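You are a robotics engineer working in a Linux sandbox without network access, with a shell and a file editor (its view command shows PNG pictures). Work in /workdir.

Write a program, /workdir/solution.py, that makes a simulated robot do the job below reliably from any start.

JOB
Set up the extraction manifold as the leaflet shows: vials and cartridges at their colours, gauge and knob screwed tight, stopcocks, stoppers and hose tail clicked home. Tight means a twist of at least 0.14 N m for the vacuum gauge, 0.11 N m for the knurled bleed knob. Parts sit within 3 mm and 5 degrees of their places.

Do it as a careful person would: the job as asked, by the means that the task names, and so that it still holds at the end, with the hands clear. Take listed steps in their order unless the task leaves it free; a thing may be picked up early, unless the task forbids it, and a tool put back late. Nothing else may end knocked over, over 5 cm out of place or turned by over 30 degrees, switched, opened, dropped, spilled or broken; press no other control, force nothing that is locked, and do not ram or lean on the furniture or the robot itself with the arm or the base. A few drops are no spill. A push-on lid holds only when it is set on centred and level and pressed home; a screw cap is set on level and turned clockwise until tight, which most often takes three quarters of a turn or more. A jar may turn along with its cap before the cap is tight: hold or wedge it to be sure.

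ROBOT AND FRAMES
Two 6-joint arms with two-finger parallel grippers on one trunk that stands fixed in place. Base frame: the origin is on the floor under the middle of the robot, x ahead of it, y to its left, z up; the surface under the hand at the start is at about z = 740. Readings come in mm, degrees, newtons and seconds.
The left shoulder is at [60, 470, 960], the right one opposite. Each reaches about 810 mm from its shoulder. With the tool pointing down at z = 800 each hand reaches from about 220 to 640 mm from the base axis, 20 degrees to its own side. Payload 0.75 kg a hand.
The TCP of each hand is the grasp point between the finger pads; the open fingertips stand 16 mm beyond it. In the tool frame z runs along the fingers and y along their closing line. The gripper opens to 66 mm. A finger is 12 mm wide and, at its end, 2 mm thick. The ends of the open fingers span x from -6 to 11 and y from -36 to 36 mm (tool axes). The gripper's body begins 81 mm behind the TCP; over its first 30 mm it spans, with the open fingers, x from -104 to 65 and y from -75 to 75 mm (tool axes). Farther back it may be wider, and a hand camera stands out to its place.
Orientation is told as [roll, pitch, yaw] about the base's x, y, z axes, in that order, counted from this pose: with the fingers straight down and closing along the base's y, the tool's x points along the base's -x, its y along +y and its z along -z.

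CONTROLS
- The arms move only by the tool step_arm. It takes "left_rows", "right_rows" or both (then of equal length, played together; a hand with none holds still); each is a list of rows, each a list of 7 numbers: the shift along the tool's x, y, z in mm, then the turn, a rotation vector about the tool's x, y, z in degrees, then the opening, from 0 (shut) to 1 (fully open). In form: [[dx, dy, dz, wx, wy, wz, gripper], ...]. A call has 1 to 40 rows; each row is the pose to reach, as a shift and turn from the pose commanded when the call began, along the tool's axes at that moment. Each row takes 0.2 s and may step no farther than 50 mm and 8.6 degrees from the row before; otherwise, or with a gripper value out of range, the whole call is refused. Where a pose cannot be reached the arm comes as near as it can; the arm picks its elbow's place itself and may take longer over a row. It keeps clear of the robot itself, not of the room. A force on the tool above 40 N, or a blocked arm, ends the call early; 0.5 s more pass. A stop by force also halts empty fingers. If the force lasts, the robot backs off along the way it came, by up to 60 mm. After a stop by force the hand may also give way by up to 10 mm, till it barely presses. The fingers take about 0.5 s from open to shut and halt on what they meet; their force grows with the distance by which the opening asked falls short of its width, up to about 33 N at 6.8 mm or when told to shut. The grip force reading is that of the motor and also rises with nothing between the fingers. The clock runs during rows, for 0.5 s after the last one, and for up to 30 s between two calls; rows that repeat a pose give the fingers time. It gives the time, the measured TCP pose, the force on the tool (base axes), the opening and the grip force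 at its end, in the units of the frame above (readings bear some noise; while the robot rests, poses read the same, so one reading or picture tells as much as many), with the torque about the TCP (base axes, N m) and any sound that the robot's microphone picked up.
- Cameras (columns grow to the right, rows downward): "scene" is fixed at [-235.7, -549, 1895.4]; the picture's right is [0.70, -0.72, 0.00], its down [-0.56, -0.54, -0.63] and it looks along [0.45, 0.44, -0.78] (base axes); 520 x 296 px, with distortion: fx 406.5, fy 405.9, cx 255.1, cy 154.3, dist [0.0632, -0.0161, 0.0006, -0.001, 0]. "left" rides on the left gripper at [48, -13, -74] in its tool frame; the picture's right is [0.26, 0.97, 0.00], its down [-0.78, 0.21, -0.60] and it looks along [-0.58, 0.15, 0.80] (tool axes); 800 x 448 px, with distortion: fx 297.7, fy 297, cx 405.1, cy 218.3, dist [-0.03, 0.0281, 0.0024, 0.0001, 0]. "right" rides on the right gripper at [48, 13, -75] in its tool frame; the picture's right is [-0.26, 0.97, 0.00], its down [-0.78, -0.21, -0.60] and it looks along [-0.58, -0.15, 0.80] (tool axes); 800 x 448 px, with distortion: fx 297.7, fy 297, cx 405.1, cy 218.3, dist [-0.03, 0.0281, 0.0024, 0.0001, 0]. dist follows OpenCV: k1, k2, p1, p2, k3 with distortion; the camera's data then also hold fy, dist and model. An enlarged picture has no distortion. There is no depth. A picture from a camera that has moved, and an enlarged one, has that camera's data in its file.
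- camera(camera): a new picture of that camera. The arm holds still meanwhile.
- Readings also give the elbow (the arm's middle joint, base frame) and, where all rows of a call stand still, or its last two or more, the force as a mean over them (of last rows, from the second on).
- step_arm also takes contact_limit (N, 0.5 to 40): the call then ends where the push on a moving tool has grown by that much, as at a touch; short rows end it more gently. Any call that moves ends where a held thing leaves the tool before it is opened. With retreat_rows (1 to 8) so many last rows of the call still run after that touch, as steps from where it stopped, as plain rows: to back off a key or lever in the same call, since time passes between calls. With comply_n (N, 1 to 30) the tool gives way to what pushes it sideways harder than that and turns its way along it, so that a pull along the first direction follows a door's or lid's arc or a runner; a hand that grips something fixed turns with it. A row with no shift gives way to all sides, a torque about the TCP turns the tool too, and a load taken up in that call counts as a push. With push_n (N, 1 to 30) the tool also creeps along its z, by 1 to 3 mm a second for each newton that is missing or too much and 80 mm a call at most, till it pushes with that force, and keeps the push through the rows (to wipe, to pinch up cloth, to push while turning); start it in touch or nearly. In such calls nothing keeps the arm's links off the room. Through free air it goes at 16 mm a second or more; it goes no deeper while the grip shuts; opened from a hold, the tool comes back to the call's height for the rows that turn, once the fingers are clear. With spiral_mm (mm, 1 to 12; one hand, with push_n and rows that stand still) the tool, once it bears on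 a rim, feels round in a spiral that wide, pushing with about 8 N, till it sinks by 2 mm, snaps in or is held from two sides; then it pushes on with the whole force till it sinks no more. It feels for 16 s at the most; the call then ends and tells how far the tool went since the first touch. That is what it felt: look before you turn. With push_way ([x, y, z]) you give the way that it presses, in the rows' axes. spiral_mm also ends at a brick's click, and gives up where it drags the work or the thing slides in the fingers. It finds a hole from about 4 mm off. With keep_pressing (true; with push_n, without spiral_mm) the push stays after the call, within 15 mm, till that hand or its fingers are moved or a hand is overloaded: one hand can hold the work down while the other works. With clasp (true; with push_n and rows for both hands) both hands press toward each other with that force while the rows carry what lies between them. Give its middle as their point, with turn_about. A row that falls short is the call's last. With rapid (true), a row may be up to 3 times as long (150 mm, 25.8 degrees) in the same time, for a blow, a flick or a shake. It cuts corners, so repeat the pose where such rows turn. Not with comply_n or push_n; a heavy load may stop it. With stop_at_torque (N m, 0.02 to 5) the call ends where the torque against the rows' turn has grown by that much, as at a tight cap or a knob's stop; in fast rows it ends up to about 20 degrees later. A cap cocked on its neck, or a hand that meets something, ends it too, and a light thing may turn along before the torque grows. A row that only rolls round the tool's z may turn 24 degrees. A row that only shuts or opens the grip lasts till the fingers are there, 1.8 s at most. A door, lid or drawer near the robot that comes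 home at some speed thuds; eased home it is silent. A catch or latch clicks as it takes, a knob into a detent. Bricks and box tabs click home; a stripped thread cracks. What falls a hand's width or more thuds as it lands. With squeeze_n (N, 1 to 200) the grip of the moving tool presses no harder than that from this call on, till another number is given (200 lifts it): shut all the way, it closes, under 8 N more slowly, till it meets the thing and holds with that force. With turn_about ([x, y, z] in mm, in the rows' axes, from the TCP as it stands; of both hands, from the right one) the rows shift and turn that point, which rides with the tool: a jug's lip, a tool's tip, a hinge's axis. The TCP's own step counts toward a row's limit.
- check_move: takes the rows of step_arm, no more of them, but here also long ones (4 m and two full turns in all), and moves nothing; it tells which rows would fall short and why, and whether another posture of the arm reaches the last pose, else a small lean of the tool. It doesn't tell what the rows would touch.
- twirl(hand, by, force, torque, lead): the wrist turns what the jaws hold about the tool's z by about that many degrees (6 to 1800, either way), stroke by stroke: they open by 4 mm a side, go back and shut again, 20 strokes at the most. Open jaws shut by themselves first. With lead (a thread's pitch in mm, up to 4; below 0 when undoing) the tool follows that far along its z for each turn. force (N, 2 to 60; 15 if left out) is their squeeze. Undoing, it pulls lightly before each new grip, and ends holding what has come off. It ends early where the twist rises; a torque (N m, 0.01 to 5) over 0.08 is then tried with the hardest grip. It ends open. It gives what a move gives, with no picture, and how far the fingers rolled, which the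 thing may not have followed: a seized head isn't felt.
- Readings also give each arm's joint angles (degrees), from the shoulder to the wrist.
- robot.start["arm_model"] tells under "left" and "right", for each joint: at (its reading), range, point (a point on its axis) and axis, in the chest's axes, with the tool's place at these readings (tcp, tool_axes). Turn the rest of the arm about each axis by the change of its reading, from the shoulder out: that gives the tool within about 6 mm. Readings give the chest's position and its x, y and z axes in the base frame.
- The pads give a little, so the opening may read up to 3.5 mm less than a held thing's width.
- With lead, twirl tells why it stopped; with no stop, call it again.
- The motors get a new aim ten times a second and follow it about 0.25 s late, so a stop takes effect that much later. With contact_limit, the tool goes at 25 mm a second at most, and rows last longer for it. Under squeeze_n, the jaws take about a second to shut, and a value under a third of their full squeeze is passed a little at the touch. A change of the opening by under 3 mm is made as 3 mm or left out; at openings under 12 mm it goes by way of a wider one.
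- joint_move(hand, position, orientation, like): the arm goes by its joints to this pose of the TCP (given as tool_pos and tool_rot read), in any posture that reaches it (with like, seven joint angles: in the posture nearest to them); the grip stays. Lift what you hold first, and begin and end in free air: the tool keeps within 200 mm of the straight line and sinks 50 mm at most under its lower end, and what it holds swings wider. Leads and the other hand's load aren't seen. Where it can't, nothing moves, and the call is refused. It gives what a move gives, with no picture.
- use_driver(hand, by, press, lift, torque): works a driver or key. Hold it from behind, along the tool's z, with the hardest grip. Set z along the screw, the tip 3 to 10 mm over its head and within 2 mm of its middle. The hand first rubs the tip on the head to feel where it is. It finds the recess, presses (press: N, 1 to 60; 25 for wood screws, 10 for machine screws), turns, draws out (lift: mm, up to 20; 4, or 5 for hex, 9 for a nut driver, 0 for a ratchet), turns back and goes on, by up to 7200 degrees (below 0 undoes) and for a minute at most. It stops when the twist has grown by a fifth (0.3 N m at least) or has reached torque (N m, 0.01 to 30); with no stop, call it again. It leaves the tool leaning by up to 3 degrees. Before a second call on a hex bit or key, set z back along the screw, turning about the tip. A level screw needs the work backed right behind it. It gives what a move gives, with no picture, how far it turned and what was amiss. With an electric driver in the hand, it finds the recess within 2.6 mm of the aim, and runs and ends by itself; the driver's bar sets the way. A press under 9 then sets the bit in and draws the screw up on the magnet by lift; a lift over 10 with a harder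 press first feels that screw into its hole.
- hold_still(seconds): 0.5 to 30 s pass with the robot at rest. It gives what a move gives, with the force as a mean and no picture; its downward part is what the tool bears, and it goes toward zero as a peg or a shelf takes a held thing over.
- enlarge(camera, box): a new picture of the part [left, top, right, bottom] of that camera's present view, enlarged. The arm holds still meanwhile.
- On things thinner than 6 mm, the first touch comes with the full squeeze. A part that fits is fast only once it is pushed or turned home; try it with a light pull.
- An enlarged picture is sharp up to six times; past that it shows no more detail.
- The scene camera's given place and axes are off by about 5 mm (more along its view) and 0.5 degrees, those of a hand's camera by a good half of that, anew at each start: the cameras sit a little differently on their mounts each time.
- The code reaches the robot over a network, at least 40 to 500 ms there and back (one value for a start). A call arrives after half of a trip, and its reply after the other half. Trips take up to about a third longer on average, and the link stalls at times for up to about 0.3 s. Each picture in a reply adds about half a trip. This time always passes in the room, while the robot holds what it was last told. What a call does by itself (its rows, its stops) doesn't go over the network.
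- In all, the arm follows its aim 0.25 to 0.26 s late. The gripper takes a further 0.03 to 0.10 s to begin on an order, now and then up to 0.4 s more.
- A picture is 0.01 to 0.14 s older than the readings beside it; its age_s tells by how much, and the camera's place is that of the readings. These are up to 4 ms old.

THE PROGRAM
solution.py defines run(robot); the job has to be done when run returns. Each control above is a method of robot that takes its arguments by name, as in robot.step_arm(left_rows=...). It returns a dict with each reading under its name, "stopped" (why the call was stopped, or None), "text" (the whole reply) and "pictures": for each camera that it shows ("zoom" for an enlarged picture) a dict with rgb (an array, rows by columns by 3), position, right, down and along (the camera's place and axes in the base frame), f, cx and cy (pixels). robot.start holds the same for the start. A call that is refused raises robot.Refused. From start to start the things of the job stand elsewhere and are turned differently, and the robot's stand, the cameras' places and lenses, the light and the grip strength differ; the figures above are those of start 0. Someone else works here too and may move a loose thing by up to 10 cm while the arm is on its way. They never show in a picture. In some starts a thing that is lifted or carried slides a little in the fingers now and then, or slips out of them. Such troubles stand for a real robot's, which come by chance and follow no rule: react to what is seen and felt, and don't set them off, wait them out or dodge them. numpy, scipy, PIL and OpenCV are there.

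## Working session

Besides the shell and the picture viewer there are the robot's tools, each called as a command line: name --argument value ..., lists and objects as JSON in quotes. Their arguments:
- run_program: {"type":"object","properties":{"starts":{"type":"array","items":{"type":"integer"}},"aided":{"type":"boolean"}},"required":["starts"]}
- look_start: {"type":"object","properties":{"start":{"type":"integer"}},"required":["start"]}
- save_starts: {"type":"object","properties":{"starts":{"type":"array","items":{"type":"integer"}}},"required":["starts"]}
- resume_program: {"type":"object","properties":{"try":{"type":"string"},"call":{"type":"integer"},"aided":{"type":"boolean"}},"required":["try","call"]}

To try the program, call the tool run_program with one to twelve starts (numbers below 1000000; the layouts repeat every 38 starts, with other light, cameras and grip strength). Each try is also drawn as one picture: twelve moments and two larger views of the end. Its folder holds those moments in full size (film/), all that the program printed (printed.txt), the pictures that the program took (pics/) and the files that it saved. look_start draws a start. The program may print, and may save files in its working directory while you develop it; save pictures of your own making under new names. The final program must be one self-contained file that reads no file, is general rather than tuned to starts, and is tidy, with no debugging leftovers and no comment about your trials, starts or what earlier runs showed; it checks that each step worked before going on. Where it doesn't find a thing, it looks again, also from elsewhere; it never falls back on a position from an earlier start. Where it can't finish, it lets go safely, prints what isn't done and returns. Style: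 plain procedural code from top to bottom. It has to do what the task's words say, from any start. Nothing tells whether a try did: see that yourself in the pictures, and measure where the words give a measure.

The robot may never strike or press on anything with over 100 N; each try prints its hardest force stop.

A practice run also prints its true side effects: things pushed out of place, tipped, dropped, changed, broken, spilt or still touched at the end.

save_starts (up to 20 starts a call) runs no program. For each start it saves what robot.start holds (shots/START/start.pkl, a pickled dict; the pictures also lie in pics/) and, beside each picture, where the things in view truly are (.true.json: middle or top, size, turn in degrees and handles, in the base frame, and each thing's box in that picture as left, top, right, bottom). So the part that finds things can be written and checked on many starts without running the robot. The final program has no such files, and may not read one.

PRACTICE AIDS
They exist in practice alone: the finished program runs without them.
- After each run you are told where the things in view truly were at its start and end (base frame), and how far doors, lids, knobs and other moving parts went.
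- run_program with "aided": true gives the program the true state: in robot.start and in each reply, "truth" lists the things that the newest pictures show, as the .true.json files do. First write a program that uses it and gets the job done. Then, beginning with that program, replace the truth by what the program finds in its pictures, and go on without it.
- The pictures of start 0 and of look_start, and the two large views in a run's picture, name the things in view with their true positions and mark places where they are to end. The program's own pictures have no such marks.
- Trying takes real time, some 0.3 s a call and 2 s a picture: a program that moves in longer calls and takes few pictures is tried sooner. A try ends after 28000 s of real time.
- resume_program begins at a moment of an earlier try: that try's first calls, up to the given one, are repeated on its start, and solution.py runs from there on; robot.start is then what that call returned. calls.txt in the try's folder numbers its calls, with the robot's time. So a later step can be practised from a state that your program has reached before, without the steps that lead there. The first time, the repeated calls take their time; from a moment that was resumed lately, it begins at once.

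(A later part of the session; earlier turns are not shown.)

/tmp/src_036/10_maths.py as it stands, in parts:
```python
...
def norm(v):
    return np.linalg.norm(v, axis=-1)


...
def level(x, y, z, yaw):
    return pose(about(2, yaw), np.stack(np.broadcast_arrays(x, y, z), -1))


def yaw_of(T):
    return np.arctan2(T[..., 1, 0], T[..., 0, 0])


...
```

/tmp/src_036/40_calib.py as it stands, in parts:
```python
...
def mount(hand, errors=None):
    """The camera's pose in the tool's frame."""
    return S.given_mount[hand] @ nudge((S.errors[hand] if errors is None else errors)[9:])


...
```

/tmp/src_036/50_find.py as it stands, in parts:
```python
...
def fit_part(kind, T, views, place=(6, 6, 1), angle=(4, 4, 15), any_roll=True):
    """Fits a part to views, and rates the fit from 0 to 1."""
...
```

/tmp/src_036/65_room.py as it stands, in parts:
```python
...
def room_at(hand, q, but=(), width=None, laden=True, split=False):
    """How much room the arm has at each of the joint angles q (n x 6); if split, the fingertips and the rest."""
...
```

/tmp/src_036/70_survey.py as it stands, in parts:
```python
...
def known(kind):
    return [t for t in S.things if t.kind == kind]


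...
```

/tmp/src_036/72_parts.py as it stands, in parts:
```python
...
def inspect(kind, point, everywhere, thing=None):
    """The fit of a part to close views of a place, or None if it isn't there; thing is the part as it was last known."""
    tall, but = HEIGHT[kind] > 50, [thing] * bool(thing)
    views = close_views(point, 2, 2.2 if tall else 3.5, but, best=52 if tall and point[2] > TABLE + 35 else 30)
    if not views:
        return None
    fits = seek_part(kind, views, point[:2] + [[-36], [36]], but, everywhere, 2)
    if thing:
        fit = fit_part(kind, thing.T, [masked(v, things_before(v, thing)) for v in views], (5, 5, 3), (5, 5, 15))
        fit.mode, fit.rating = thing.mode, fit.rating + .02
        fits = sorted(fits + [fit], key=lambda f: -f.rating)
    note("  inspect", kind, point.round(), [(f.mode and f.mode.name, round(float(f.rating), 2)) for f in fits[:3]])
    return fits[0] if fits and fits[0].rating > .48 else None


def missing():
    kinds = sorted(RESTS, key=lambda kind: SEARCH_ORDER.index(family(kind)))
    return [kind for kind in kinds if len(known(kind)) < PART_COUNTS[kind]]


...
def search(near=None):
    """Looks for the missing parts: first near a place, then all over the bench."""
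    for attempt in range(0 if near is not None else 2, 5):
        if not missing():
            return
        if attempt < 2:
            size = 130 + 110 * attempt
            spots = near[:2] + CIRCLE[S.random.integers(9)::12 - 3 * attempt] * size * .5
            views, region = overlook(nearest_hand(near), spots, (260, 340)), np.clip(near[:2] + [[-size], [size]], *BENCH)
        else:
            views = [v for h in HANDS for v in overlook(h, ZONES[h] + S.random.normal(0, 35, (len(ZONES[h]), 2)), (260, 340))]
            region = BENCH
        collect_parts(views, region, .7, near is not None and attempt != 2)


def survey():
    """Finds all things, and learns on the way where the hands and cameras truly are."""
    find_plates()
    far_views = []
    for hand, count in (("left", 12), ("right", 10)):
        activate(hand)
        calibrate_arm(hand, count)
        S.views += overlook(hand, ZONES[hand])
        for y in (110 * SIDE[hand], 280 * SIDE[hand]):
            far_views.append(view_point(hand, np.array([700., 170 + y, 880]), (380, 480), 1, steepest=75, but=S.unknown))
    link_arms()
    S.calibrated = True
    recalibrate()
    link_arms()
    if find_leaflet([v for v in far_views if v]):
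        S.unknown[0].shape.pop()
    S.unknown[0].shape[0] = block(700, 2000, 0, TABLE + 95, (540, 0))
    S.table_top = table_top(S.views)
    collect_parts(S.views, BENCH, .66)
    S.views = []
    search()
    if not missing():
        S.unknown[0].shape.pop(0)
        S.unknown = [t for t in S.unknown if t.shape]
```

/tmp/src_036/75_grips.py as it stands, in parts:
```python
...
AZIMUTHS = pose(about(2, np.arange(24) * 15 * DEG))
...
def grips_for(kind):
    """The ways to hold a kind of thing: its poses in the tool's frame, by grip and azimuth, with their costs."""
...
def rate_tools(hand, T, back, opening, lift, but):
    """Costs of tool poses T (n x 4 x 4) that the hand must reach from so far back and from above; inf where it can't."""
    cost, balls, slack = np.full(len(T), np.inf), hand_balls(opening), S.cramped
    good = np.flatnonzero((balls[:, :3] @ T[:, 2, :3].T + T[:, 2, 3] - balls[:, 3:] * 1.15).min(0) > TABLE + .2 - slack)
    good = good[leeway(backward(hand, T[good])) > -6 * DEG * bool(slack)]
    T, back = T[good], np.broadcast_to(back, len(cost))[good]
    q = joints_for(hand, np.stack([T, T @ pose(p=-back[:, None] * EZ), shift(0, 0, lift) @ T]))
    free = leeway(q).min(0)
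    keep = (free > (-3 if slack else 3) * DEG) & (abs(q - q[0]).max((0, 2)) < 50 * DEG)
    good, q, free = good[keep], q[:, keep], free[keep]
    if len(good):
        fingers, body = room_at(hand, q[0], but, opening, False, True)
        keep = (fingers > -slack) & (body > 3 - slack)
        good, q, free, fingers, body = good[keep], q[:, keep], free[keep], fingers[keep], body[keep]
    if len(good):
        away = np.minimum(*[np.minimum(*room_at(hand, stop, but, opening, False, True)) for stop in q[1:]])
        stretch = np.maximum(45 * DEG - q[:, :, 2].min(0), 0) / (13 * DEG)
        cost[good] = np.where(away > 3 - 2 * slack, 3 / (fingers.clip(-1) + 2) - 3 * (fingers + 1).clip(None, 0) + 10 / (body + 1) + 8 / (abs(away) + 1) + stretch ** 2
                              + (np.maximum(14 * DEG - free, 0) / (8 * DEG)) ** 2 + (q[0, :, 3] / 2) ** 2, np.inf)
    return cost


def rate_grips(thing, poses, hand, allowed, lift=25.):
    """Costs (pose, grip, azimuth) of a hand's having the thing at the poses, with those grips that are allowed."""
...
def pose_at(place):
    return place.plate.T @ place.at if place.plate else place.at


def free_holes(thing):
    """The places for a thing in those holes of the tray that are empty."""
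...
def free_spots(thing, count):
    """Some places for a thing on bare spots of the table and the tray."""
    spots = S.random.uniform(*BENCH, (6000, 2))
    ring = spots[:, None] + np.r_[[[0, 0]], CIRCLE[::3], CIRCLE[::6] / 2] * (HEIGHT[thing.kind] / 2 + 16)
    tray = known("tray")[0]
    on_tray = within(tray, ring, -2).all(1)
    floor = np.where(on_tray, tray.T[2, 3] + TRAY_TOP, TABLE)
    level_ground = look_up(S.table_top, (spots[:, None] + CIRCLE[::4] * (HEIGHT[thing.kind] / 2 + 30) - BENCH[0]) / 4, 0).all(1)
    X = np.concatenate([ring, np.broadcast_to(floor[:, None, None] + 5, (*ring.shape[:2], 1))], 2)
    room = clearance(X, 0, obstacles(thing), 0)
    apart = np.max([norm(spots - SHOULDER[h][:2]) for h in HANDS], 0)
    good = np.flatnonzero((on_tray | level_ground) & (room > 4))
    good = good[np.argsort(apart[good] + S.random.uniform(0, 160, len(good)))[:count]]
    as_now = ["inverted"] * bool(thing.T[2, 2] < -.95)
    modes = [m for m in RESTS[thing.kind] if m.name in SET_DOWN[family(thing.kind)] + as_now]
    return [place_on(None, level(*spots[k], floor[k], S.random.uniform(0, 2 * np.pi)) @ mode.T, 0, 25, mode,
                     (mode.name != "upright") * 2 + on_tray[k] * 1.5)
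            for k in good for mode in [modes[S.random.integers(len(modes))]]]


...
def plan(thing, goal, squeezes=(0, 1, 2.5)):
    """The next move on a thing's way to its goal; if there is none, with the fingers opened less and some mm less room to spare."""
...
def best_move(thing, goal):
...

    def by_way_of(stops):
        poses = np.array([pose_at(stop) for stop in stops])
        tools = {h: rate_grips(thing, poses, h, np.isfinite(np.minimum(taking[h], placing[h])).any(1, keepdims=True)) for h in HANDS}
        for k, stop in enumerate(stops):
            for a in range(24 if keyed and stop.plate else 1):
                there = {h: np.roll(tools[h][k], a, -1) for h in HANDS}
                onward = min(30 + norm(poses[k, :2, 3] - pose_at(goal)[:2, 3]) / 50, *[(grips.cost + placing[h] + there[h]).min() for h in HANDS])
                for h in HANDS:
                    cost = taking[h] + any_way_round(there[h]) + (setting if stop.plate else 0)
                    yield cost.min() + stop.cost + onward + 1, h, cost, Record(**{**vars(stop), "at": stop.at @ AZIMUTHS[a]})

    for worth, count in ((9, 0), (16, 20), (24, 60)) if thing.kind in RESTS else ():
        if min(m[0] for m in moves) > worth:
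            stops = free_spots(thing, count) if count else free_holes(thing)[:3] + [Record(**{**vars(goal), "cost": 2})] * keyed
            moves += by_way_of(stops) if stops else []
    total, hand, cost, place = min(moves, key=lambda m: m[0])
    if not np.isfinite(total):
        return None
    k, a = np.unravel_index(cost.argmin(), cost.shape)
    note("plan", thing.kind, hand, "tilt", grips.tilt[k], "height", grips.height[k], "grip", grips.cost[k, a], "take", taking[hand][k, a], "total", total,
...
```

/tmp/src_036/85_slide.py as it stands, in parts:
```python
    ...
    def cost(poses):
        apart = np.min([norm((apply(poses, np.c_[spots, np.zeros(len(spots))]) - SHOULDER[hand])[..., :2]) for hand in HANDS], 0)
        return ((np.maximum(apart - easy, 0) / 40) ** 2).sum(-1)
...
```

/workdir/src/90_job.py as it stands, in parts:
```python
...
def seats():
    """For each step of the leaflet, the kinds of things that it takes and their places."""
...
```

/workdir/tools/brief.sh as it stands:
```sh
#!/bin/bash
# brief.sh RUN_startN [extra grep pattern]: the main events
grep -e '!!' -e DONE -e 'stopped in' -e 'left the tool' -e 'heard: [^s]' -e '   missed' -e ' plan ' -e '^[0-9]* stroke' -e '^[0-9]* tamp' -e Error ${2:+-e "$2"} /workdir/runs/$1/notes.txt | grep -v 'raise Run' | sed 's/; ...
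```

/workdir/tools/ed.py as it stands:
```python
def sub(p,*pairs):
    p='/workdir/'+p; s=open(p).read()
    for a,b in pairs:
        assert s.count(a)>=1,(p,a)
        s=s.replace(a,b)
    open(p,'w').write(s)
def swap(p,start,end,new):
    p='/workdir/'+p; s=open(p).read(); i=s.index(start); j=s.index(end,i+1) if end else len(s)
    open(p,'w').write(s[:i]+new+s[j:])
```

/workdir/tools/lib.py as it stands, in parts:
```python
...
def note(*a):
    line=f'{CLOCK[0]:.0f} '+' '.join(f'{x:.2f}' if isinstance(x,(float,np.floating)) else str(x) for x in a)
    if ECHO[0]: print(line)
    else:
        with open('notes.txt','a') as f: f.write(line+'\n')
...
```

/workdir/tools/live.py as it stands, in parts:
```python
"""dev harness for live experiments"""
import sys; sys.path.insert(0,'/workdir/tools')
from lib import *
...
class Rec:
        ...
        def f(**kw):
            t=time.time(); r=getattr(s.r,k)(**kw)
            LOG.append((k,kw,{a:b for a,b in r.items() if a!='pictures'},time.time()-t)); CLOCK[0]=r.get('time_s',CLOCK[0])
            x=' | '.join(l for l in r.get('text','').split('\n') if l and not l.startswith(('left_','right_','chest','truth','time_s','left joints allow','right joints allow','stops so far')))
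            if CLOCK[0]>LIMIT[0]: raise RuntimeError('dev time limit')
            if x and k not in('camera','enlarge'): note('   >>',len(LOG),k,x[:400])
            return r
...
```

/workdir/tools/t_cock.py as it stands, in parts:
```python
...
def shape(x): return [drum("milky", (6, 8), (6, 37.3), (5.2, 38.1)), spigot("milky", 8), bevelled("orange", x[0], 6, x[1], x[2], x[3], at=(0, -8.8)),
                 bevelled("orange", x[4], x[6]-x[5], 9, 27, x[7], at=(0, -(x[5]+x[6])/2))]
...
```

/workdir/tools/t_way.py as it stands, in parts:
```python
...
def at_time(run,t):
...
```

```bash
cd /workdir; cat > /tmp/e1.py <<'EOF'
import sys; sys.path.insert(0,'/workdir/tools')
from ed import *
sub('src/72_parts.py',
("""    if not missing():
        S.unknown[0].shape.pop(0)
        S.unknown = [t for t in S.unknown if t.shape]""",
"""    S.unknown[0].shape.pop(0)
    S.unknown = [t for t in S.unknown if t.shape]"""),
("""    note("  inspect", kind, point.round(), [(f.mode and f.mode.name, round(float(f.rating), 2)) for f in fits[:3]])
""",
"""    if fits and .36 < fits[0].rating < .6:
        fit = fit_part(kind, fits[0].T, views, (3, 3, 1), (3, 3, 8), False)
        fit.mode = fits[0].mode
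        fits = [fit] * (fit.rating > .6) + fits
    note("  inspect", kind, point.round(), [(f.mode and f.mode.name, round(float(f.rating), 2)) for f in fits[:3]])
"""))
sub('src/75_grips.py',
("S.random.uniform(0, 160, len(good))","S.random.uniform(0, 100 + 6 * count, len(good))"),
("""    def by_way_of(stops):
        poses = np.array([pose_at(stop) for stop in stops])
        tools = {h: rate_grips(thing, poses, h, np.isfinite(np.minimum(taking[h], placing[h])).any(1, keepdims=True)) for h in HANDS}
""","""    def by_way_of(stops):
        poses = np.array([pose_at(stop) for stop in stops])
        tools = {h: rate_grips(thing, poses, h, np.isfinite(np.minimum(taking[h], further[h])).any(1, keepdims=True)) for h in HANDS}
"""),
("*[(grips.cost + placing[h] + there[h]).min() for h in HANDS])","*[(grips.cost + further[h] + there[h]).min() for h in HANDS])"),
("""                    yield cost.min() + stop.cost + onward + 1, h, cost, Record(**{**vars(stop), "at": stop.at @ AZIMUTHS[a]})

""","""                    yield cost.min() + stop.cost + onward + 1, h, cost, Record(**{**vars(stop), "at": stop.at @ AZIMUTHS[a]})
        for h in HANDS if stops[0].plate else ():  # a stop on the bench may be left by way of these holes
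            further[h] = np.minimum(further[h], setting + tools[h].min((0, 2))[:, None] + 8)

    further = dict(placing)
"""))
EOF
python /tmp/e1.py; cat > /tmp/t1.py <<'EOF'
import sys; sys.path.insert(0,'/workdir/tools')
from t_way import *
import lib
D,V,v=at_time('036_start110',float(sys.argv[1]))
S.held=dict.fromkeys(HANDS)
cover=known('cover')[0]
sc=min(known('stopcock'),key=lambda t:t.T[2,2]); print(sc.T[:3,3],sc.T[:3,2],[t.T[:3,3].round() for t in known('stopcock')])
goals=[g for k,g in seats()[6] if all(norm((t.T-pose_at(g))[:3,3])>8 for t in known('stopcock'))]
print(len(goals), pose_at(goals[0])[:3,3])
for i in range(4):
    t=time.time(); m=plan(sc,goals[0]); print(time.time()-t)
EOF
grep -n "def note" -A8 tools/lib.py tools/live.py | head -40; python /tmp/t1.py 1820 2>&1 | tail -20
```

```text
tools/lib.py:8:def note(*a):
tools/lib.py-9-    line=f'{CLOCK[0]:.0f} '+' '.join(f'{x:.2f}' if isinstance(x,(float,np.floating)) else str(x) for x in a)
tools/lib.py-10-    if ECHO[0]: print(line)
tools/lib.py-11-    else:
tools/lib.py-12-        with open('notes.txt','a') as f: f.write(line+'\n')
tools/lib.py-13-for _f in sorted(glob.glob('/workdir/src/[0-9]*.py')): exec(compile(open(_f).read(),_f,'exec'),globals())
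tools/lib.py-14-def overlay(view,T,shape,im=None,k=1,marks=True,reach=3):
tools/lib.py-15-    im=cv2.resize(view.rgb[...,::-1],None,fx=k,fy=k,interpolation=cv2.INTER_CUBIC) if im is None else im
tools/lib.py-16-    e=find_edges(view,T,shape,reach); uv=pixels(view,apply(T,e.X))
[284.45 -80.03 746.55] [-0.83  0.56 -0.01] [array([377.,  35., 871.]), array([375., 160., 871.]), array([374.,  79., 871.]), array([284., -80., 747.])]
1 [373.75 203.43 870.88]
0 plan stopcock right tilt 100 height 34.50 grip 3.29 take 4.84 total 44.77 direct inf ('lying', array([268., -38., 747.]))
3.7212445735931396
0 plan stopcock right tilt -100 height 34.50 grip 2.99 take 4.49 total 27.81 direct inf ('lying', array([ 295., -136.,  747.]))
4.233102321624756
0 plan stopcock right tilt -80 height 29.80 grip 2.41 take 6.89 total 30.45 direct inf ('lying', array([ 261., -119.,  747.]))
4.8027894496917725
0 plan stopcock right tilt -100 height 34.50 grip 2.99 take 4.49 total 25.37 direct inf ('lying', array([ 318., -236.,  765.]))
4.974102973937988
```

```bash
cd /workdir; cat > /tmp/t2.py <<'EOF'
import sys; sys.path.insert(0,'/workdir/tools')
from t_way import *
D,V,v=at_time('036_start110',1820.)
S.held=dict.fromkeys(HANDS); S.cramped=0
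sc=min(known('stopcock'),key=lambda t:t.T[2,2])
goal=[g for k,g in seats()[6] if all(norm((t.T-pose_at(g))[:3,3])>8 for t in known('stopcock'))][0]
for t in S.things: print(t.kind,t.T[:3,3].round(),round(yaw_of(t.T)/DEG)) if t.kind in PLATES else None
grips=grips_for('stopcock'); tilt=grips.tilt[:,None]
setting = np.where(abs(tilt) <= 70, (tilt / 45) ** 2 + .5 * (tilt < 0), np.inf)
holes=free_holes(sc)[:3]+[goal]
print([(m.name,m.T[:3,:3].round(2).tolist()) for m in RESTS['stopcock']])
fur={h: setting+rate_grips(sc,np.array([pose_at(p) for p in holes]),h,np.isfinite(setting)).min((0,2))[:,None] for h in HANDS}
for h in HANDS: print(h,{int(t):round(float(fur[h][grips.tilt==t].min()),1) for t in sorted(set(grips.tilt)) if abs(t)<=70})
S.things=[sc]+known('chamber')
for mode in [m for m in RESTS['stopcock'] if m.name=='lying']:
  for y in (-330,-200,-100,330,450):
    for x in (270,350,450,550):
        poses=np.array([level(x,y,TABLE,a*30*DEG)@mode.T for a in range(12)])
        c=np.min([(grips.cost+fur[h]+rate_grips(sc,poses,h,np.isfinite(fur[h]))).min((1,2)) for h in HANDS],0)
        print(x,y,' '.join('  - ' if not np.isfinite(k) else f'{k:4.0f}' for k in c))
  print(poses[0][:3,2])
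EOF
python /tmp/t2.py 2>&1 | tail -70
```

```text
chamber [375. 120. 740.] -89
tray [ 418. -251.  741.] -90
cover [375. 119. 831.] -89
carrier [376. 118. 749.] -89
[('plugged', [[1.0, 0.0, 0.0], [0.0, 1.0, 0.0], [0.0, 0.0, 1.0]]), ('lying', [[0.0, -0.0, 1.0], [0.33, 0.95, 0.0], [-0.95, 0.33, 0.0]]), ('lying', [[-0.0, -0.0, 1.0], [0.33, -0.95, 0.0], [0.95, 0.33, 0.0]])]
left {-70: 3.9, -60: 3.2, -50: 2.5, -40: 2.0, -30: 1.6, -20: 1.3, -10: 1.2, 0: 0.6, 10: 0.7, 20: 0.8, 30: 1.1, 40: 1.5, 50: 2.0, 60: 2.7, 70: 3.4}
right {-70: inf, -60: inf, -50: 2.8, -40: 1.9, -30: 1.5, -20: 1.2, -10: 1.1, 0: 0.5, 10: 0.6, 20: 0.7, 30: 1.0, 40: 1.3, 50: 1.9, 60: 2.9, 70: inf}
270 -330    7    7    7    7   -    -    -    -    -     8    7    7
350 -330    7    7    7    7    7    9   -    13    8    8    7    7
450 -330    8    8    7    7    7    8    9    9    8    8    7    7
550 -330   -    -    -     8    7    8    9    8    8    7    9   - 
270 -200    7   10   -     8   -    -    -    -    -     8    8    7
350 -200    7    8   -    -     8    9    9   11    8    8    7    7
450 -200   -    -    -    12   -     8    8   -     8    8    7    8
550 -200   -    -    -    -     8    8    8    9    8    7   10   - 
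270 -100   -    10   -     9   -    -    -    -    -     8    8   - 
350 -100   -    -    -    -    -    -    -    -    -    -    -    - 
450 -100   -    -    -    -    -    -    -    -    -    -     8   - 
550 -100   -    -    -    -    -    -    -     9    8    8   -    - 
270 330    7    7    7    8   -    -    -    -    -    -    -     9
350 330    7    7    7    8    8   -    -    -    -    -    -     8
450 330    7    7    7    7    8   10   10   -    -     9    8    7
550 330   -     8    7    7    8    8    7    8    7    8    9   - 
270 450    7    7    7    8   -    -    -    -     9    7    7    7
350 450    7    7    7    7    8   -    -     8    7    7    7    7
450 450    7    7    7    7    8    8   -     7    7    7    7    7
550 450   -     8    7    7    7    8    8    7    7    7    8    9
[1. 0. 0.]
270 -330    7    7    7    7   -    -    -    -    -     8    7    7
350 -330    7    7    7    7    7   11   -    -     8    8    7    7
450 -330    7    8    8    7    7    8    8    9    8    7    7    7
550 -330   -    -    -     9    7    8    8    9    8    7    8   - 
270 -200    7    8   -     8   -    -    -    -    -     8    7    7
350 -200    7    7   -    -     8    9   10   -     9    8    7    7
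450 -200    9   -    -    -    -     9    8   -     8    8    7    7
550 -200   -    -    -    -    10    9    8   -     8    8    8   - 
270 -100   -    -    -    -    -    -    -    -    -     8    8   11
350 -100   -    -    -    -    -    -    -    -    -    -    -    - 
450 -100   -    -    -    -    -    -    -    -    -    -     8    8
550 -100   -    -    -    -    -    -    -     8    8    8   -    - 
270 330    7    7    7    7   10   -    -    -    -    11   -    - 
350 330    7    7    7    7    7   13   11   -    -    -    -    - 
450 330    7    7    7    7    7    9   10   -    -    -    -     8
550 330   -     9    8    7    7    7    8    8    8    7    8   - 
270 450    7    7    7    7    9   -    -    -    -     8    7    7
350 450    7    7    7    7    7    8   -    -     8    8    7    7
450 450    7    7    7    7    7    8   -     8    8    7    7    7
550 450   -     9    8    7    7    7    9    8    7    7    7    8
[1. 0. 0.]
```

```bash
cd /workdir; python - <<'EOF'
import sys; sys.path.insert(0,'/workdir/tools')
from ed import *
sub('src/75_grips.py',("100 + 6 * count","100 + count ** 2 / 4"))
EOF
sed -i 's/range(4)/range(7)/' /tmp/t1.py; python /tmp/t1.py 1820 2>&1 | grep plan; grep -n "83\b" /dev/null; W=140 tools/brief.sh 036_start83 | tail -32
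```

```text
0 plan stopcock right tilt -100 height 34.50 grip 2.99 take 4.49 total 25.29 direct inf ('lying', array([ 403., -230.,  765.]))
0 plan stopcock right tilt -100 height 34.50 grip 2.99 take 4.49 total 26.68 direct inf ('lying', array([ 300., -130.,  747.]))
0 plan stopcock right tilt -90 height 34.50 grip 2.44 take 5.14 total 44.84 direct inf ('lying', array([253., -17., 747.]))
0 plan stopcock left tilt -90 height 34.50 grip 2.44 take 6.37 total 27.78 direct inf ('lying', array([544., 126., 747.]))
0 plan stopcock right tilt -100 height 34.50 grip 2.99 take 4.49 total 25.36 direct inf ('lying', array([ 448., -201.,  765.]))
0 plan stopcock right tilt 100 height 34.50 grip 3.29 take 4.84 total 25.96 direct inf ('lying', array([ 322., -289.,  765.]))
0 plan stopcock right tilt -100 height 34.50 grip 2.99 take 4.49 total 26.28 direct inf ('lying', array([ 252., -283.,  747.]))
 415 plan hose tail left tilt -40 h7.25 total 8.87 ; 478 tamp left 0 0.38; -> 501
 501 plan knob left tilt 30 h20 total 4.05 ; missed 3.90; 559 stroke knob left 8.54 105 -20 0; -> 869
 869 plan gauge right tilt 0 h23.40 total 5.26 ('upright', ([292., -2., 740.])); 911 plan gauge left tilt 0 h23.40 total 2.26 ; 969 stroke gauge left 4.54 285 0 0; -> 1119
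 1119 plan carrier left tilt 0 h71 total 1.70 ; -> 1193
 1193 plan red vial left tilt 10 h83 total 2.73 ; -> 1246
 1246 plan yellow vial left tilt 0 h83 total 2.77 ; -> 1305
 1305 plan green vial left tilt 0 h83 total 2.54 ; -> 1358
 1358 plan blue vial left tilt 0 h83 total 2.54 ; -> 1406
 1406 plan cover left tilt 0 h50.75 total 1.66 ; -> 1476
 1476 plan stopper right tilt 30 h21.50 total 3.69 ; -> 1531
 1539 plan stopper left tilt 60 h18 total 7.84 ; -> 1606
 1623 plan stopcock right tilt 0 h29.80 total 7.73 ('plugged', ([387., -86., 750.])); 1690 plan stopcock left tilt -30 h29.80 total 4.14 ; -> 1748
 1767 plan stopcock right tilt 10 h29.80 total 7.62 ('plugged', ([387., -88., 750.])); missed 8.28; 1829 plan stopcock left tilt 30 h34.50 total 4.11 ; -> 1888
 1909 plan stopcock right tilt 50 h29.80 total 13.48 ('plugged', ([ 388., -130., 750.])); missed 8.30; 1979 plan stopcock left tilt 40 h34.50 total 4.30 ; 2041 tamp left 0 0.44; -> 2073
 2088 plan stopcock right tilt 180 h0 total 26.56 ('lying', ([330., 66., 747.])); 2158 plan stopcock left tilt 70 h29.80 total 8.13 ; 2228 plan stopcock left tilt 10 h29.80 total 2.82 ; -> 2275
 2275 plan red cartridge right tilt 40 h41.67 total 3.55 ; -> 2328
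 2328 plan yellow cartridge right tilt 50 h50 total 5.04 ; missed 24.47 9.77; 2423 !! the yellow cartridge does not sit in its place; 2491 !! there is no grip for the yellow cartridge;*********** 2684 !! STOP there is no grip for the yellow cartridge;
```

```bash
cd /workdir; cat > /tmp/e2.py <<'EOF'
import sys; sys.path.insert(0,'/workdir/tools')
from ed import *
sub('src/75_grips.py',
("((9, 0), (16, 20), (24, 60))","((9, 0), (16, 20), (24, 60), (36, 150))"),
("""        away = np.minimum(*[np.minimum(*room_at(hand, stop, but, opening, False, True)) for stop in q[1:]])
""","""        stops = [(q[1], opening), (q[2], opening), (q[2], max(opening - 14, 0))]
        away = np.min([np.minimum(*room_at(hand, stop, but, width, False, True)) for stop, width in stops], 0)
        sight = np.linspace((T[good_at] @ mount(hand))[:, :3, 3], T[good_at, :3, 3] - 20 * EZ, 14, axis=1)[:, :11]
"""))
EOF
grep -n "slide\|slid\|wall\|STOP\|stopped\|force" runs/036_start79/notes.txt | cut -c1-210 | head -60
```

```text
54:326 slide 6.26 0.00 1192 ('left', array([-47., -51., 114.]), np.float64(4.860827943405572), array([-109.04,   -0.05,   -0.  ,    0.  ,    0.  ,  -18.69]))
58:354   wall 7.70
60:369   slid [12.51  3.65 -1.24  0.27 -0.15  3.29]
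61:369 slide 2.28 1.98 0 None
274:1164 slide 127.61 1.98 1426 ('left', array([116.,  23., 114.]), np.float64(4.233430637157536), array([63.41, 36.33,  0.  , -0.  , -0.  ,  5.06]))
278:1183   wall 7.70
279:1187    >> 507 step_arm stopped in row 15 (left hand): the force on the tool passed its limit at 40 N (the readings are from after the stop); the commanded pose is now the measured one
285:1203   slid [-29.08  -7.     0.06   0.12  -0.22  -1.62]
286:1203 slide 78.79 1.16 627 ('left', array([116.,  23., 114.]), np.float64(2.1568543535602815), array([29.63,  4.16,  0.  , -0.  , -0.  , -3.23]))
290:1218   wall 7.70
291:1220    >> 524 step_arm stopped in row 6 (left hand): the force on the tool passed its limit at 40 N (the readings are from after the stop); the commanded pose is now the measured one
293:1229   slid [-28.53  -6.13   1.15  -0.09  -0.01   3.2 ]
294:1229 slide 76.24 1.12 570 ('left', array([ 43., -51., 114.]), np.float64(1.8653872539840886), array([29.1 , -9.18,  0.  ,  0.  , -0.  ,  7.01]))
297:1242   wall 7.70
300:1254   slid [-15.93   5.36  -0.65  -0.03   0.12  -1.59]
301:1254 slide 63.03 0.90 364 ('left', array([ -2., -51., 114.]), np.float64(1.8057094580256237), array([ 17.21, -10.11,  -0.  ,   0.  ,   0.  ,   5.65]))
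304:1266   wall 7.70
306:1277   slid [-14.63   7.61  -1.43   0.01  -0.06  -4.37]
307:1277 slide 61.81 0.88 333 ('left', array([116.,  -5., 113.]), np.float64(2.0153314070705832), array([22.47, -1.47,  0.  ,  0.  , -0.  ,  0.17]))
310:1297   wall 7.70
311:1299    >> 560 step_arm stopped in row 7 (left hand): the force on the tool passed its limit at 40 N (the readings are from after the stop); the commanded pose is now the measured one
313:1307   slid [-20.49   4.44   1.55  -0.03   0.03  -0.5 ]
314:1307 slide 60.55 0.86 371 ('left', array([ 47., -51., 114.]), np.float64(1.7607833701181845), array([13.33, -8.35,  0.  , -0.  , -0.  ,  3.04]))
318:1325   wall 7.70
322:1341   slid [-13.39   2.98  -1.04   0.26   0.2   -1.88]
323:1341 slide 62.64 0.89 377 ('left', array([-116.,   26.,  114.]), np.float64(1.8424463970528575), array([18.31,  3.77,  0.  ,  0.  , -0.  , -2.9 ]))
325:1347 slide 62.64 0.89 357 ('left', array([-116.,   26.,  114.]), np.float64(2.0330123765910946), array([13.52,  2.31,  0.  ,  0.  , -0.  , -2.33]))
329:1366   wall 7.70
331:1377   slid [-15.42   2.17   1.33   0.06  -0.16   0.15]
775:2442    >> 1117 step_arm stopped in row 4 (left hand): the held thing left the tool; the commanded pose is now the measured one
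776:2442 !! the left hand was stopped: stopped in row 4 (left hand): the held thing left the tool; the commanded pose is now the measured one
```

```bash
cd /workdir; cat src/60_move.py
```

```text
# ------------------------------------------------------------------ driving the arms

JOINT_LOW = np.array([-100, -95, 10, -165, 16, -168]) * DEG
JOINT_HIGH = np.array([100, 65.5, 170, 165, 120, 168]) * DEG
SAG = np.array([0, -.2, -.1, -.7, -.27, -1]) * DEG          # per N m of weight
FRICTION = np.array([.17, .55, .15, .12, .22, .18]) * DEG   # how far a joint trails its aim
LOAD_FRICTION = np.array([0, .09, .1, 0, 0, 0]) * DEG
GIVE = np.array([.35, .32, .11, 1., .35, 2.]) * DEG         # per N m that the tool exerts


def call(control, **arguments):
    try:
        reply = getattr(S.robot, control)(**arguments)
    except S.robot.Refused as refusal:
        raise Trouble(f"{control} was refused: {refusal}")
    take_readings(reply)
    S.heard += str(reply.get("heard") or "")
    for hand, held in S.held.items():
        if held:
            held.thing.T = tool(hand) @ held.grip
    return reply


def take_readings(reply):
    for hand in HANDS:
        S.q[hand], S.width[hand] = joint_reading(reply, hand), float(reply[hand + "_width"])


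def tool(hand):
    return true_tool(hand, S.q[hand])


def joints_for(hand, T):
    """What the joints must read for the tool to be truly at T; NaN where out of reach."""
    q = backward(hand, T)
    return q - joint_errors(hand, q - S.errors[hand][:6])


def leeway(q):
    """How far (radians) the joints are from their limits and from a stretched elbow; below 0 if out of reach."""
    return np.nan_to_num(np.minimum(q - JOINT_LOW, JOINT_HIGH - q).min(-1), nan=-1.)


def lag(hand, q):
    """By how much the aim leads each joint against its weight, and by how much more to make it move."""
    torque, load = weight_torque(hand, q), S.load[hand] * 9.81 * down_torque(hand, q)
    trim = S.trim[hand]
    return SAG * torque - GIVE * load + trim.mean(0), FRICTION + LOAD_FRICTION * abs(torque + load) + (trim[1] - trim[0]) / 2


def down_torque(hand, q, point=np.zeros(3)):
    """The joints' torques (N m) for one newton downward at a point of the tool."""
    points, axes, T = chain(hand, q)
    return .001 * np.cross(apply(T, point)[..., None, :] - points, axes)[..., 2]


def rows_for(hand, aims):
    """The rows of one call for as many of the aims as fit into it, and the aim of each row."""
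    origin, last, played, rows = forward(hand, S.aim[hand]), S.aim[hand], [], [np.zeros(6)]
    for aim in aims:
        step = (gap(origin, forward(hand, aim)) - rows[-1]) / [49, 49, 49, 8.4 * DEG, 8.4 * DEG, 8.4 * DEG]
        parts = np.linspace(last, aim, 2 + int(max(norm(step[:3]), norm(step[3:])) * 1.02))[1:]
        if played and (len(rows) + len(parts) > 41 or norm(rows[-1][3:]) > 110 * DEG):
            break
        rows += list(gap(origin, forward(hand, parts)))
        played.append(len(parts))
        last = aim
    return np.array(rows[1:]) / [1, 1, 1, DEG, DEG, DEG], played


def send(hand, aims, openings=None, **options):
    """Plays aims for the joints, as a rule one a row, in as many calls as it takes."""
    openings = np.broadcast_to(S.opening[hand] if openings is None else openings, len(aims))
    while True:
        rows, played = rows_for(hand, aims)
        done = len(played)
        rows = np.c_[rows, np.repeat(np.clip(openings[:done] / FULL_OPENING, 0, 1), played)]
        reply = call("step_arm", **{hand + "_rows": rows.round(4).tolist()}, **options)
        S.aim[hand], S.opening[hand] = aims[done - 1], float(openings[done - 1])
        if "out of reach" in reply["text"]:
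            reply["stopped"] = reply["stopped"] or "out of reach"
        if reply["stopped"]:
            S.aim[hand], S.adrift[hand] = S.q[hand] + lag(hand, S.q[hand])[0], True
        aims, openings = aims[done:], openings[done:]
        if reply["stopped"] or len(aims) == 0:
            return reply


def in_steps(hand, waypoints, stride, twist):
    """Joint angles along waypoints, so that no step is longer than stride (mm) or turns more than twist (degrees)."""
    dense = np.vstack([np.linspace(a, b, 24, endpoint=False) for a, b in zip(waypoints[:-1], waypoints[1:])] + [waypoints[-1]])
    T = forward(hand, dense)
    steps = gap(T[:-1], T[1:])
    length = np.max([norm(steps[:, :3]) / stride, norm(steps[:, 3:]) / DEG / twist, abs(np.diff(dense, axis=0)).max(1) / DEG / twist / 1.2], 0)
    way = np.r_[0, np.cumsum(length + 1e-9)]
    marks = [0.]
    while marks[-1] < way[-1]:
        marks.append(marks[-1] + min(1., .3 + .35 * (len(marks) - 1), .2 + .45 * (way[-1] - marks[-1])))
    marks = np.array(marks[1:]) * way[-1] / marks[-1]
    return np.stack([np.interp(marks, way, dense[:, j]) for j in range(6)], 1)


def headings(start, path):
    """For each step of a path, which way each joint has lately had to move: -1, 0 or 1."""
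    way, idle, ways = np.zeros(6), np.zeros(6), []
    for q in path:
        moves = abs(q - start) > FRICTION / 8
        way, start, idle = np.where(moves, np.sign(q - start), way), np.where(moves, q, start), np.where(moves, 0, idle + 1)
        ways.append(way * (idle < 5))  # a joint that is led for long creeps after its aim
    return np.array(ways)


def follow(hand, waypoints, stride=42., twist=7., dwell=2, opening=None, learn=True, relax=True, push=0.):
    """Takes the joints through waypoints, leading each by its lag, and leaves them at rest in the last."""
    path = in_steps(hand, np.vstack([S.q[hand], waypoints]), stride, twist)
    way = headings(S.q[hand], path)
    sag, friction = lag(hand, path)
    aims = path + sag + way * friction + push * GIVE * down_torque(hand, path)
    aims = np.vstack([aims] + [aims[-1]] * dwell + [path[-1] + sag[-1]] * relax)
    openings = np.where(np.arange(len(aims)) < len(path) / 2, S.opening[hand], opening or S.opening[hand])
    reply = send(hand, aims, openings)
    if learn and dwell > 1 and not reply["stopped"]:
        short = np.clip(path[-1] - S.q[hand], -FRICTION, FRICTION) * (way[-1] == [[-1], [1]])
        S.trim[hand] = np.clip(S.trim[hand] + .7 * short, -2 * FRICTION, 2 * FRICTION)
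    return reply


def line_to(hand, T):
    """Waypoints that take the tool to T in a straight line."""
    way = gap(tool(hand), T)
    shares = np.linspace(0, 1, 2 + int(max(norm(way[:3]) / 12, norm(way[3:]) / (8 * DEG))))[1:]
    q = joints_for(hand, tool(hand) @ nudge(shares[:, None] * way))
    if not np.isfinite(q).all() or abs(np.diff(np.vstack([S.q[hand], q]), axis=0)).max() > 60 * DEG:
        raise Trouble(f"the {hand} arm cannot go straight there")
    return q


def glide(hand, T, stride=10., **options):
    reply = follow(hand, line_to(hand, T), stride, 4., **options)
    if reply["stopped"]:
        raise Trouble(f"the {hand} hand was stopped: {reply['stopped']}")
    return reply


def resync(hand):
    """After a stop, gives the arm an absolute aim again, where it stands in free air."""
    if not S.adrift[hand]:
        return
    S.aim[hand], S.adrift[hand] = S.q[hand] + lag(hand, S.q[hand])[0], False
    T = forward(hand, S.aim[hand])
    angles = Rotation.from_matrix(T[:3, :3] @ TOOL_DOWN).as_euler("xyz", degrees=True)
    try:
        call("joint_move", hand=hand, position=T[:3, 3].tolist(), orientation=angles.tolist(),
             like=np.insert(S.aim[hand] / joint_signs(hand), 2, 0).tolist())
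    except Trouble:
        pass


def arrive(hand, T, points, near_enough):
    """Goes to T, and corrects the joints till some points of the tool are where they should be."""
    for attempt in range(4):
        glide(hand, T, dwell=3)
        miss = apply(T, points) - apply(tool(hand), points)
        note("  arrive", miss[norm(miss * [1, 1, .4]).argmax()])
        if norm(miss * [1, 1, .4]).max() < near_enough * (1 + .25 * attempt):
            break


def bear_down(hand, T, force, point):
    """Aims the tool at T, and beyond that by as much as makes a point of it press straight down with this force."""
    q, lower = joints_for(hand, np.array([T, shift(0, 0, -1) @ T]))
    if not np.isfinite(q + lower).all():
        raise Trouble(f"the {hand} arm cannot reach there")
    sag, friction = lag(hand, q)
    aim = q + sag + np.tanh((lower - q) / (.02 * DEG)) * friction + force * GIVE * down_torque(hand, q, point)
    return send(hand, np.array([(S.aim[hand] + aim) / 2, aim, aim, aim]))


def ease(hand):
    """Lets the arm stand without pushing."""
    return send(hand, [S.q[hand] + lag(hand, S.q[hand])[0]] * 2)


def set_fingers(hand, opening, **options):
    return send(hand, [S.aim[hand]], opening, **options)
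```

```bash
cd /workdir; cat tools/calls.py; grep -l "  wall" runs/03[0-9]_*/notes.txt; python - <<'EOF'
import sys,pickle,glob,re; sys.path.insert(0,'/workdir/tools')
import numpy as np
np.set_printoptions(precision=1,suppress=True,linewidth=200)
for f in sorted(glob.glob('runs/03[3-6]_*/notes.txt')):
    L=open(f).read().splitlines()
    for i,l in enumerate(L):
        if '  wall' in l:
            s=[x for x in L[max(0,i-8):i] if ' slide ' in x][-1]; e=[x for x in L[i:i+12] if 'slid ' in x]
            print(f[5:-10], re.sub(r'np.float64\(.*?\)|array|\s+',' ',s)[:120],'=>',re.sub(r'\s+',' ',e[0])[:50] if e else '', 'STOP' if '>>' in L[i+1] else '')
EOF
```

```text
import sys,pickle,numpy as np
sys.path.insert(0,'/workdir/tools'); from lib import *
L=pickle.load(open(f'/workdir/runs/{sys.argv[1]}/log.pkl','rb'))['log']; a,b=map(int,sys.argv[2:4])
for n in range(a,b+1):
    k,kw,r,_=L[n-1]
    if k in('camera','enlarge'): continue
    h='left' if 'left_rows' in kw or kw.get('hand')=='left' else 'right'
    print(n,round(r['time_s']),k,h[0],len(kw.get(h+'_rows',[])),np.array(r[h+'_tool_pos']).round(0),'F',np.array(r[h+'_contact_force']).round(0),'w',r[h+'_width'],'q',np.delete(np.array(r[h+'_joint angles']),2).round(0),(r['stopped'] or '')[:30])
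runs/030_start29/notes.txt
runs/030_start62/notes.txt
runs/036_start79/notes.txt
runs/036_start88/notes.txt
036_start79 326 slide 6.26 0.00 1192 ('left',  ([-47., -51., 114.]),  ,  ([-109.04, -0.05, -0. , 0. , 0. , -18.69])) => 369 slid [12.51 3.65 -1.24 0.27 -0.15 3.29] 
036_start79 1164 slide 127.61 1.98 1426 ('left',  ([116., 23., 114.]),  ,  ([63.41, 36.33, 0. , -0. , -0. , 5.06])) => 1203 slid [-29.08 -7. 0.06 0.12 -0.22 -1.62] STOP
036_start79 1203 slide 78.79 1.16 627 ('left',  ([116., 23., 114.]),  ,  ([29.63, 4.16, 0. , -0. , -0. , -3.23])) => 1229 slid [-28.53 -6.13 1.15 -0.09 -0.01 3.2 ] STOP
036_start79 1229 slide 76.24 1.12 570 ('left',  ([ 43., -51., 114.]),  ,  ([29.1 , -9.18, 0. , 0. , -0. , 7.01])) => 1254 slid [-15.93 5.36 -0.65 -0.03 0.12 -1.59] 
036_start79 1254 slide 63.03 0.90 364 ('left',  ([ -2., -51., 114.]),  ,  ([ 17.21, -10.11, -0. , 0. , 0. , 5.65])) => 1277 slid [-14.63 7.61 -1.43 0.01 -0.06 -4.37] 
036_start79 1277 slide 61.81 0.88 333 ('left',  ([116., -5., 113.]),  ,  ([22.47, -1.47, 0. , 0. , -0. , 0.17])) => 1307 slid [-20.49 4.44 1.55 -0.03 0.03 -0.5 ] STOP
036_start79 1307 slide 60.55 0.86 371 ('left',  ([ 47., -51., 114.]),  ,  ([13.33, -8.35, 0. , -0. , -0. , 3.04])) => 1341 slid [-13.39 2.98 -1.04 0.26 0.2 -1.88] 
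036_start79 1347 slide 62.64 0.89 357 ('left',  ([-116., 26., 114.]),  ,  ([13.52, 2.31, 0. , 0. , -0. , -2.33])) => 1377 slid [-15.42 2.17 1.33 0.06 -0.16 0.15] 
036_start88 234 slide 5.44 0.00 598 ('left',  ([ 92., 51., 114.]),  ,  ([-25.41, -2.67, 0. , -0. , 0. , 7.69])) => 284 slid [ 2.81 0.19 0.74 -0.21 -0.42 -1.7 ] 
```

```bash
cd /workdir; grep -h " slide \| slid \|  wall\|>>" runs/030_start29/notes.txt runs/030_start62/notes.txt | sed 's/np.float64([0-9.]*)//; s/  */ /g' | cut -c1-150; for r in "504 510" "521 526" "534 538" "557 562"; do python tools/calls.py 036_start79 $r | cut -c1-150; echo; done; grep -n "chamber\|leaflet\|tray" runs/036_start79/notes.txt | head -8 | cut -c1-200
```

```text
278 slide 4.31 0.00 74 ('left', array([ 2., -51., 114.]), , array([-26.89, -4.16, -0. , -0. , -0. , -4.93]))
296 wall 7.80
307 slid [ 7.37 -1.49 0.72 -0.01 -0.29 1.4 ]
307 slide 1.32 0.44 0 None
399 >> 171 step_arm heard: snap
1013 slide 0.00 0.44 0 None
1386 >> 658 step_arm heard: snap
1434 >> 685 step_arm heard: snap
1498 >> 718 step_arm heard: snap
1604 >> 775 step_arm heard: snap
1710 >> 831 step_arm heard: snap
1867 >> 905 step_arm heard: snap
263 slide 59.94 0.00 1500 ('left', array([ 88., -51., 114.]), , array([-24.3 , -55.39, 0. , -0. , -0. , -17.71]))
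289 wall 7.80
302 slid [ 0.23 6.3 -1.98 -0.09 0.15 -0.12]
302 slide 1.00 1.41 0 None
402 slide 1.74 1.41 0 None
513 >> 217 step_arm heard: snap
1068 slide 93.31 1.41 888 ('left', array([ 85., 51., 113.]), , array([ 8.01, 35.24, -0. , -0. , 0. , 4.01]))
1086 wall 7.80
1096 slid [ 3.63 -6.1 0.44 0.11 -0.07 -0.01]
1096 slide 0.00 0.77 0 None
1469 >> 701 step_arm heard: snap
1530 >> 731 step_arm heard: snap
1643 >> 793 step_arm heard: snap
1751 >> 851 step_arm heard: snap
1897 >> 933 step_arm heard: snap
2063 >> 1016 step_arm heard: snap
504 1180 step_arm l 11 [484. 103. 854.] F [ 10. -10.   0.] w 27.6 q [42. 39. 73. -4. 55. 33.] 
505 1182 step_arm l 5 [481. 103. 855.] F [ 3. -2. -2.] w 27.6 q [42. 38. 74. -4. 55. 33.] 
506 1183 step_arm l 1 [481. 103. 855.] F [-0. -1. -0.] w 7.7 q [42. 38. 74. -4. 55. 33.] 
507 1187 step_arm l 23 [505.  64. 854.] F [ 20. -20.   3.] w 7.9 q [44. 50. 52. -5. 66. 37.] stopped in row 15 (left hand):
508 1188 step_arm l 2 [505.  64. 854.] F [ 20. -18.   3.] w 7.9 q [44. 49. 52. -5. 66. 37.] 
509 1189 step_arm l 1 [503.  65. 852.] F [ 10. -11.  -0.] w 28.1 q [44. 49. 53. -5. 66. 37.] 
510 1192 step_arm l 10 [489.  69. 888.] F [ 5. -4. -2.] w 28.1 q [45. 45. 54. -5. 70. 37.] 

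521 1215 step_arm l 11 [506.  64. 863.] F [ 9. -9.  2.] w 28.1 q [44. 48. 54. -5. 64. 37.] 
522 1217 step_arm l 7 [503.  63. 854.] F [ 13. -11.   1.] w 28.1 q [44. 48. 55. -5. 64. 37.] 
523 1218 step_arm l 1 [503.  64. 854.] F [11. -9.  2.] w 7.7 q [44. 48. 55. -5. 64. 37.] 
524 1220 step_arm l 12 [504.  62. 854.] F [ 16. -16.   6.] w 7.9 q [44. 50. 52. -4. 67. 37.] stopped in row 6 (left hand): 
525 1221 step_arm l 2 [504.  62. 854.] F [ 8. -8.  2.] w 7.9 q [44. 50. 52. -4. 67. 37.] 
526 1222 step_arm l 1 [504.  62. 854.] F [ 9. -8.  1.] w 27.8 q [44. 50. 52. -4. 67. 37.] 

534 1241 step_arm l 11 [444. 146. 856.] F [ 7. -5. -1.] w 27.8 q [ 38.  36.  77.   5.  67. 118.] 
535 1242 step_arm l 1 [445. 146. 856.] F [ 6. -5. -0.] w 7.7 q [ 38.  36.  77.   5.  67. 118.] 
536 1246 step_arm l 13 [439. 129. 856.] F [-5. 15.  2.] w 7.9 q [ 41.  38.  73.   4.  70. 127.] 
537 1247 step_arm l 2 [439. 129. 856.] F [ 1. -1. -0.] w 7.9 q [ 41.  38.  73.   4.  70. 126.] 
538 1248 step_arm l 1 [439. 129. 856.] F [ 2. -2. -1.] w 27.8 q [ 41.  38.  73.   4.  70. 127.] 

557 1293 step_arm l 5 [465.  52. 901.] F [ 6. -6.  2.] w 28.3 q [  48.   42.   57.   -7.   69. -132.] 
558 1296 step_arm l 11 [475.  52. 854.] F [ 1. -1.  1.] w 28.3 q [  47.   47.   58.   -7.   65. -132.] 
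559 1297 step_arm l 1 [476.  53. 854.] F [-4.  5.  0.] w 7.7 q [  47.   47.   58.   -7.   65. -132.] 
560 1299 step_arm l 10 [477.  49. 854.] F [ 2. -2.  2.] w 7.9 q [  47.   49.   54.   -7.   68. -131.] stopped in row 7 (left hand): 
561 1300 step_arm l 2 [477.  49. 854.] F [-2.  3. -0.] w 7.9 q [  47.   49.   54.   -7.   68. -131.] 
562 1301 step_arm l 1 [476.  49. 854.] F [-6.  7. -1.] w 28.1 q [  47.   49.   54.   -7.   68. -132.] 

1:23 found chamber 0 right 0.68 [138] [484.74 141.62 747.22] -90.46
2:23 found tray 0 right 0.75 [224] [ 402.43 -257.92  752.49] -89.41
12:94 sight left chamber 0.23 283 1.57 [-5.45  1.33 16.02 -2.28  5.01  0.7 ]
13:99 sight left chamber 0.59 247 14.69 [-22.03  16.01  10.84  -0.32   0.87   3.03]
14:106 sight left chamber 0.62 238 1.34 [0.24 0.51 2.7  0.22 0.04 0.09]
15:116 sight left chamber 0.67 192 2.76 [-0.08 -0.68 -1.83  0.09  0.07 -0.03]
17:169 sight right tray 0.81 285 0.82 [ 0.13 -1.88 -1.99 -0.5   0.05 -0.23]
18:172 sight right tray 0.74 289 3.85 [ 5.69 -8.64 -2.57 -0.24  0.64 -0.39]
```

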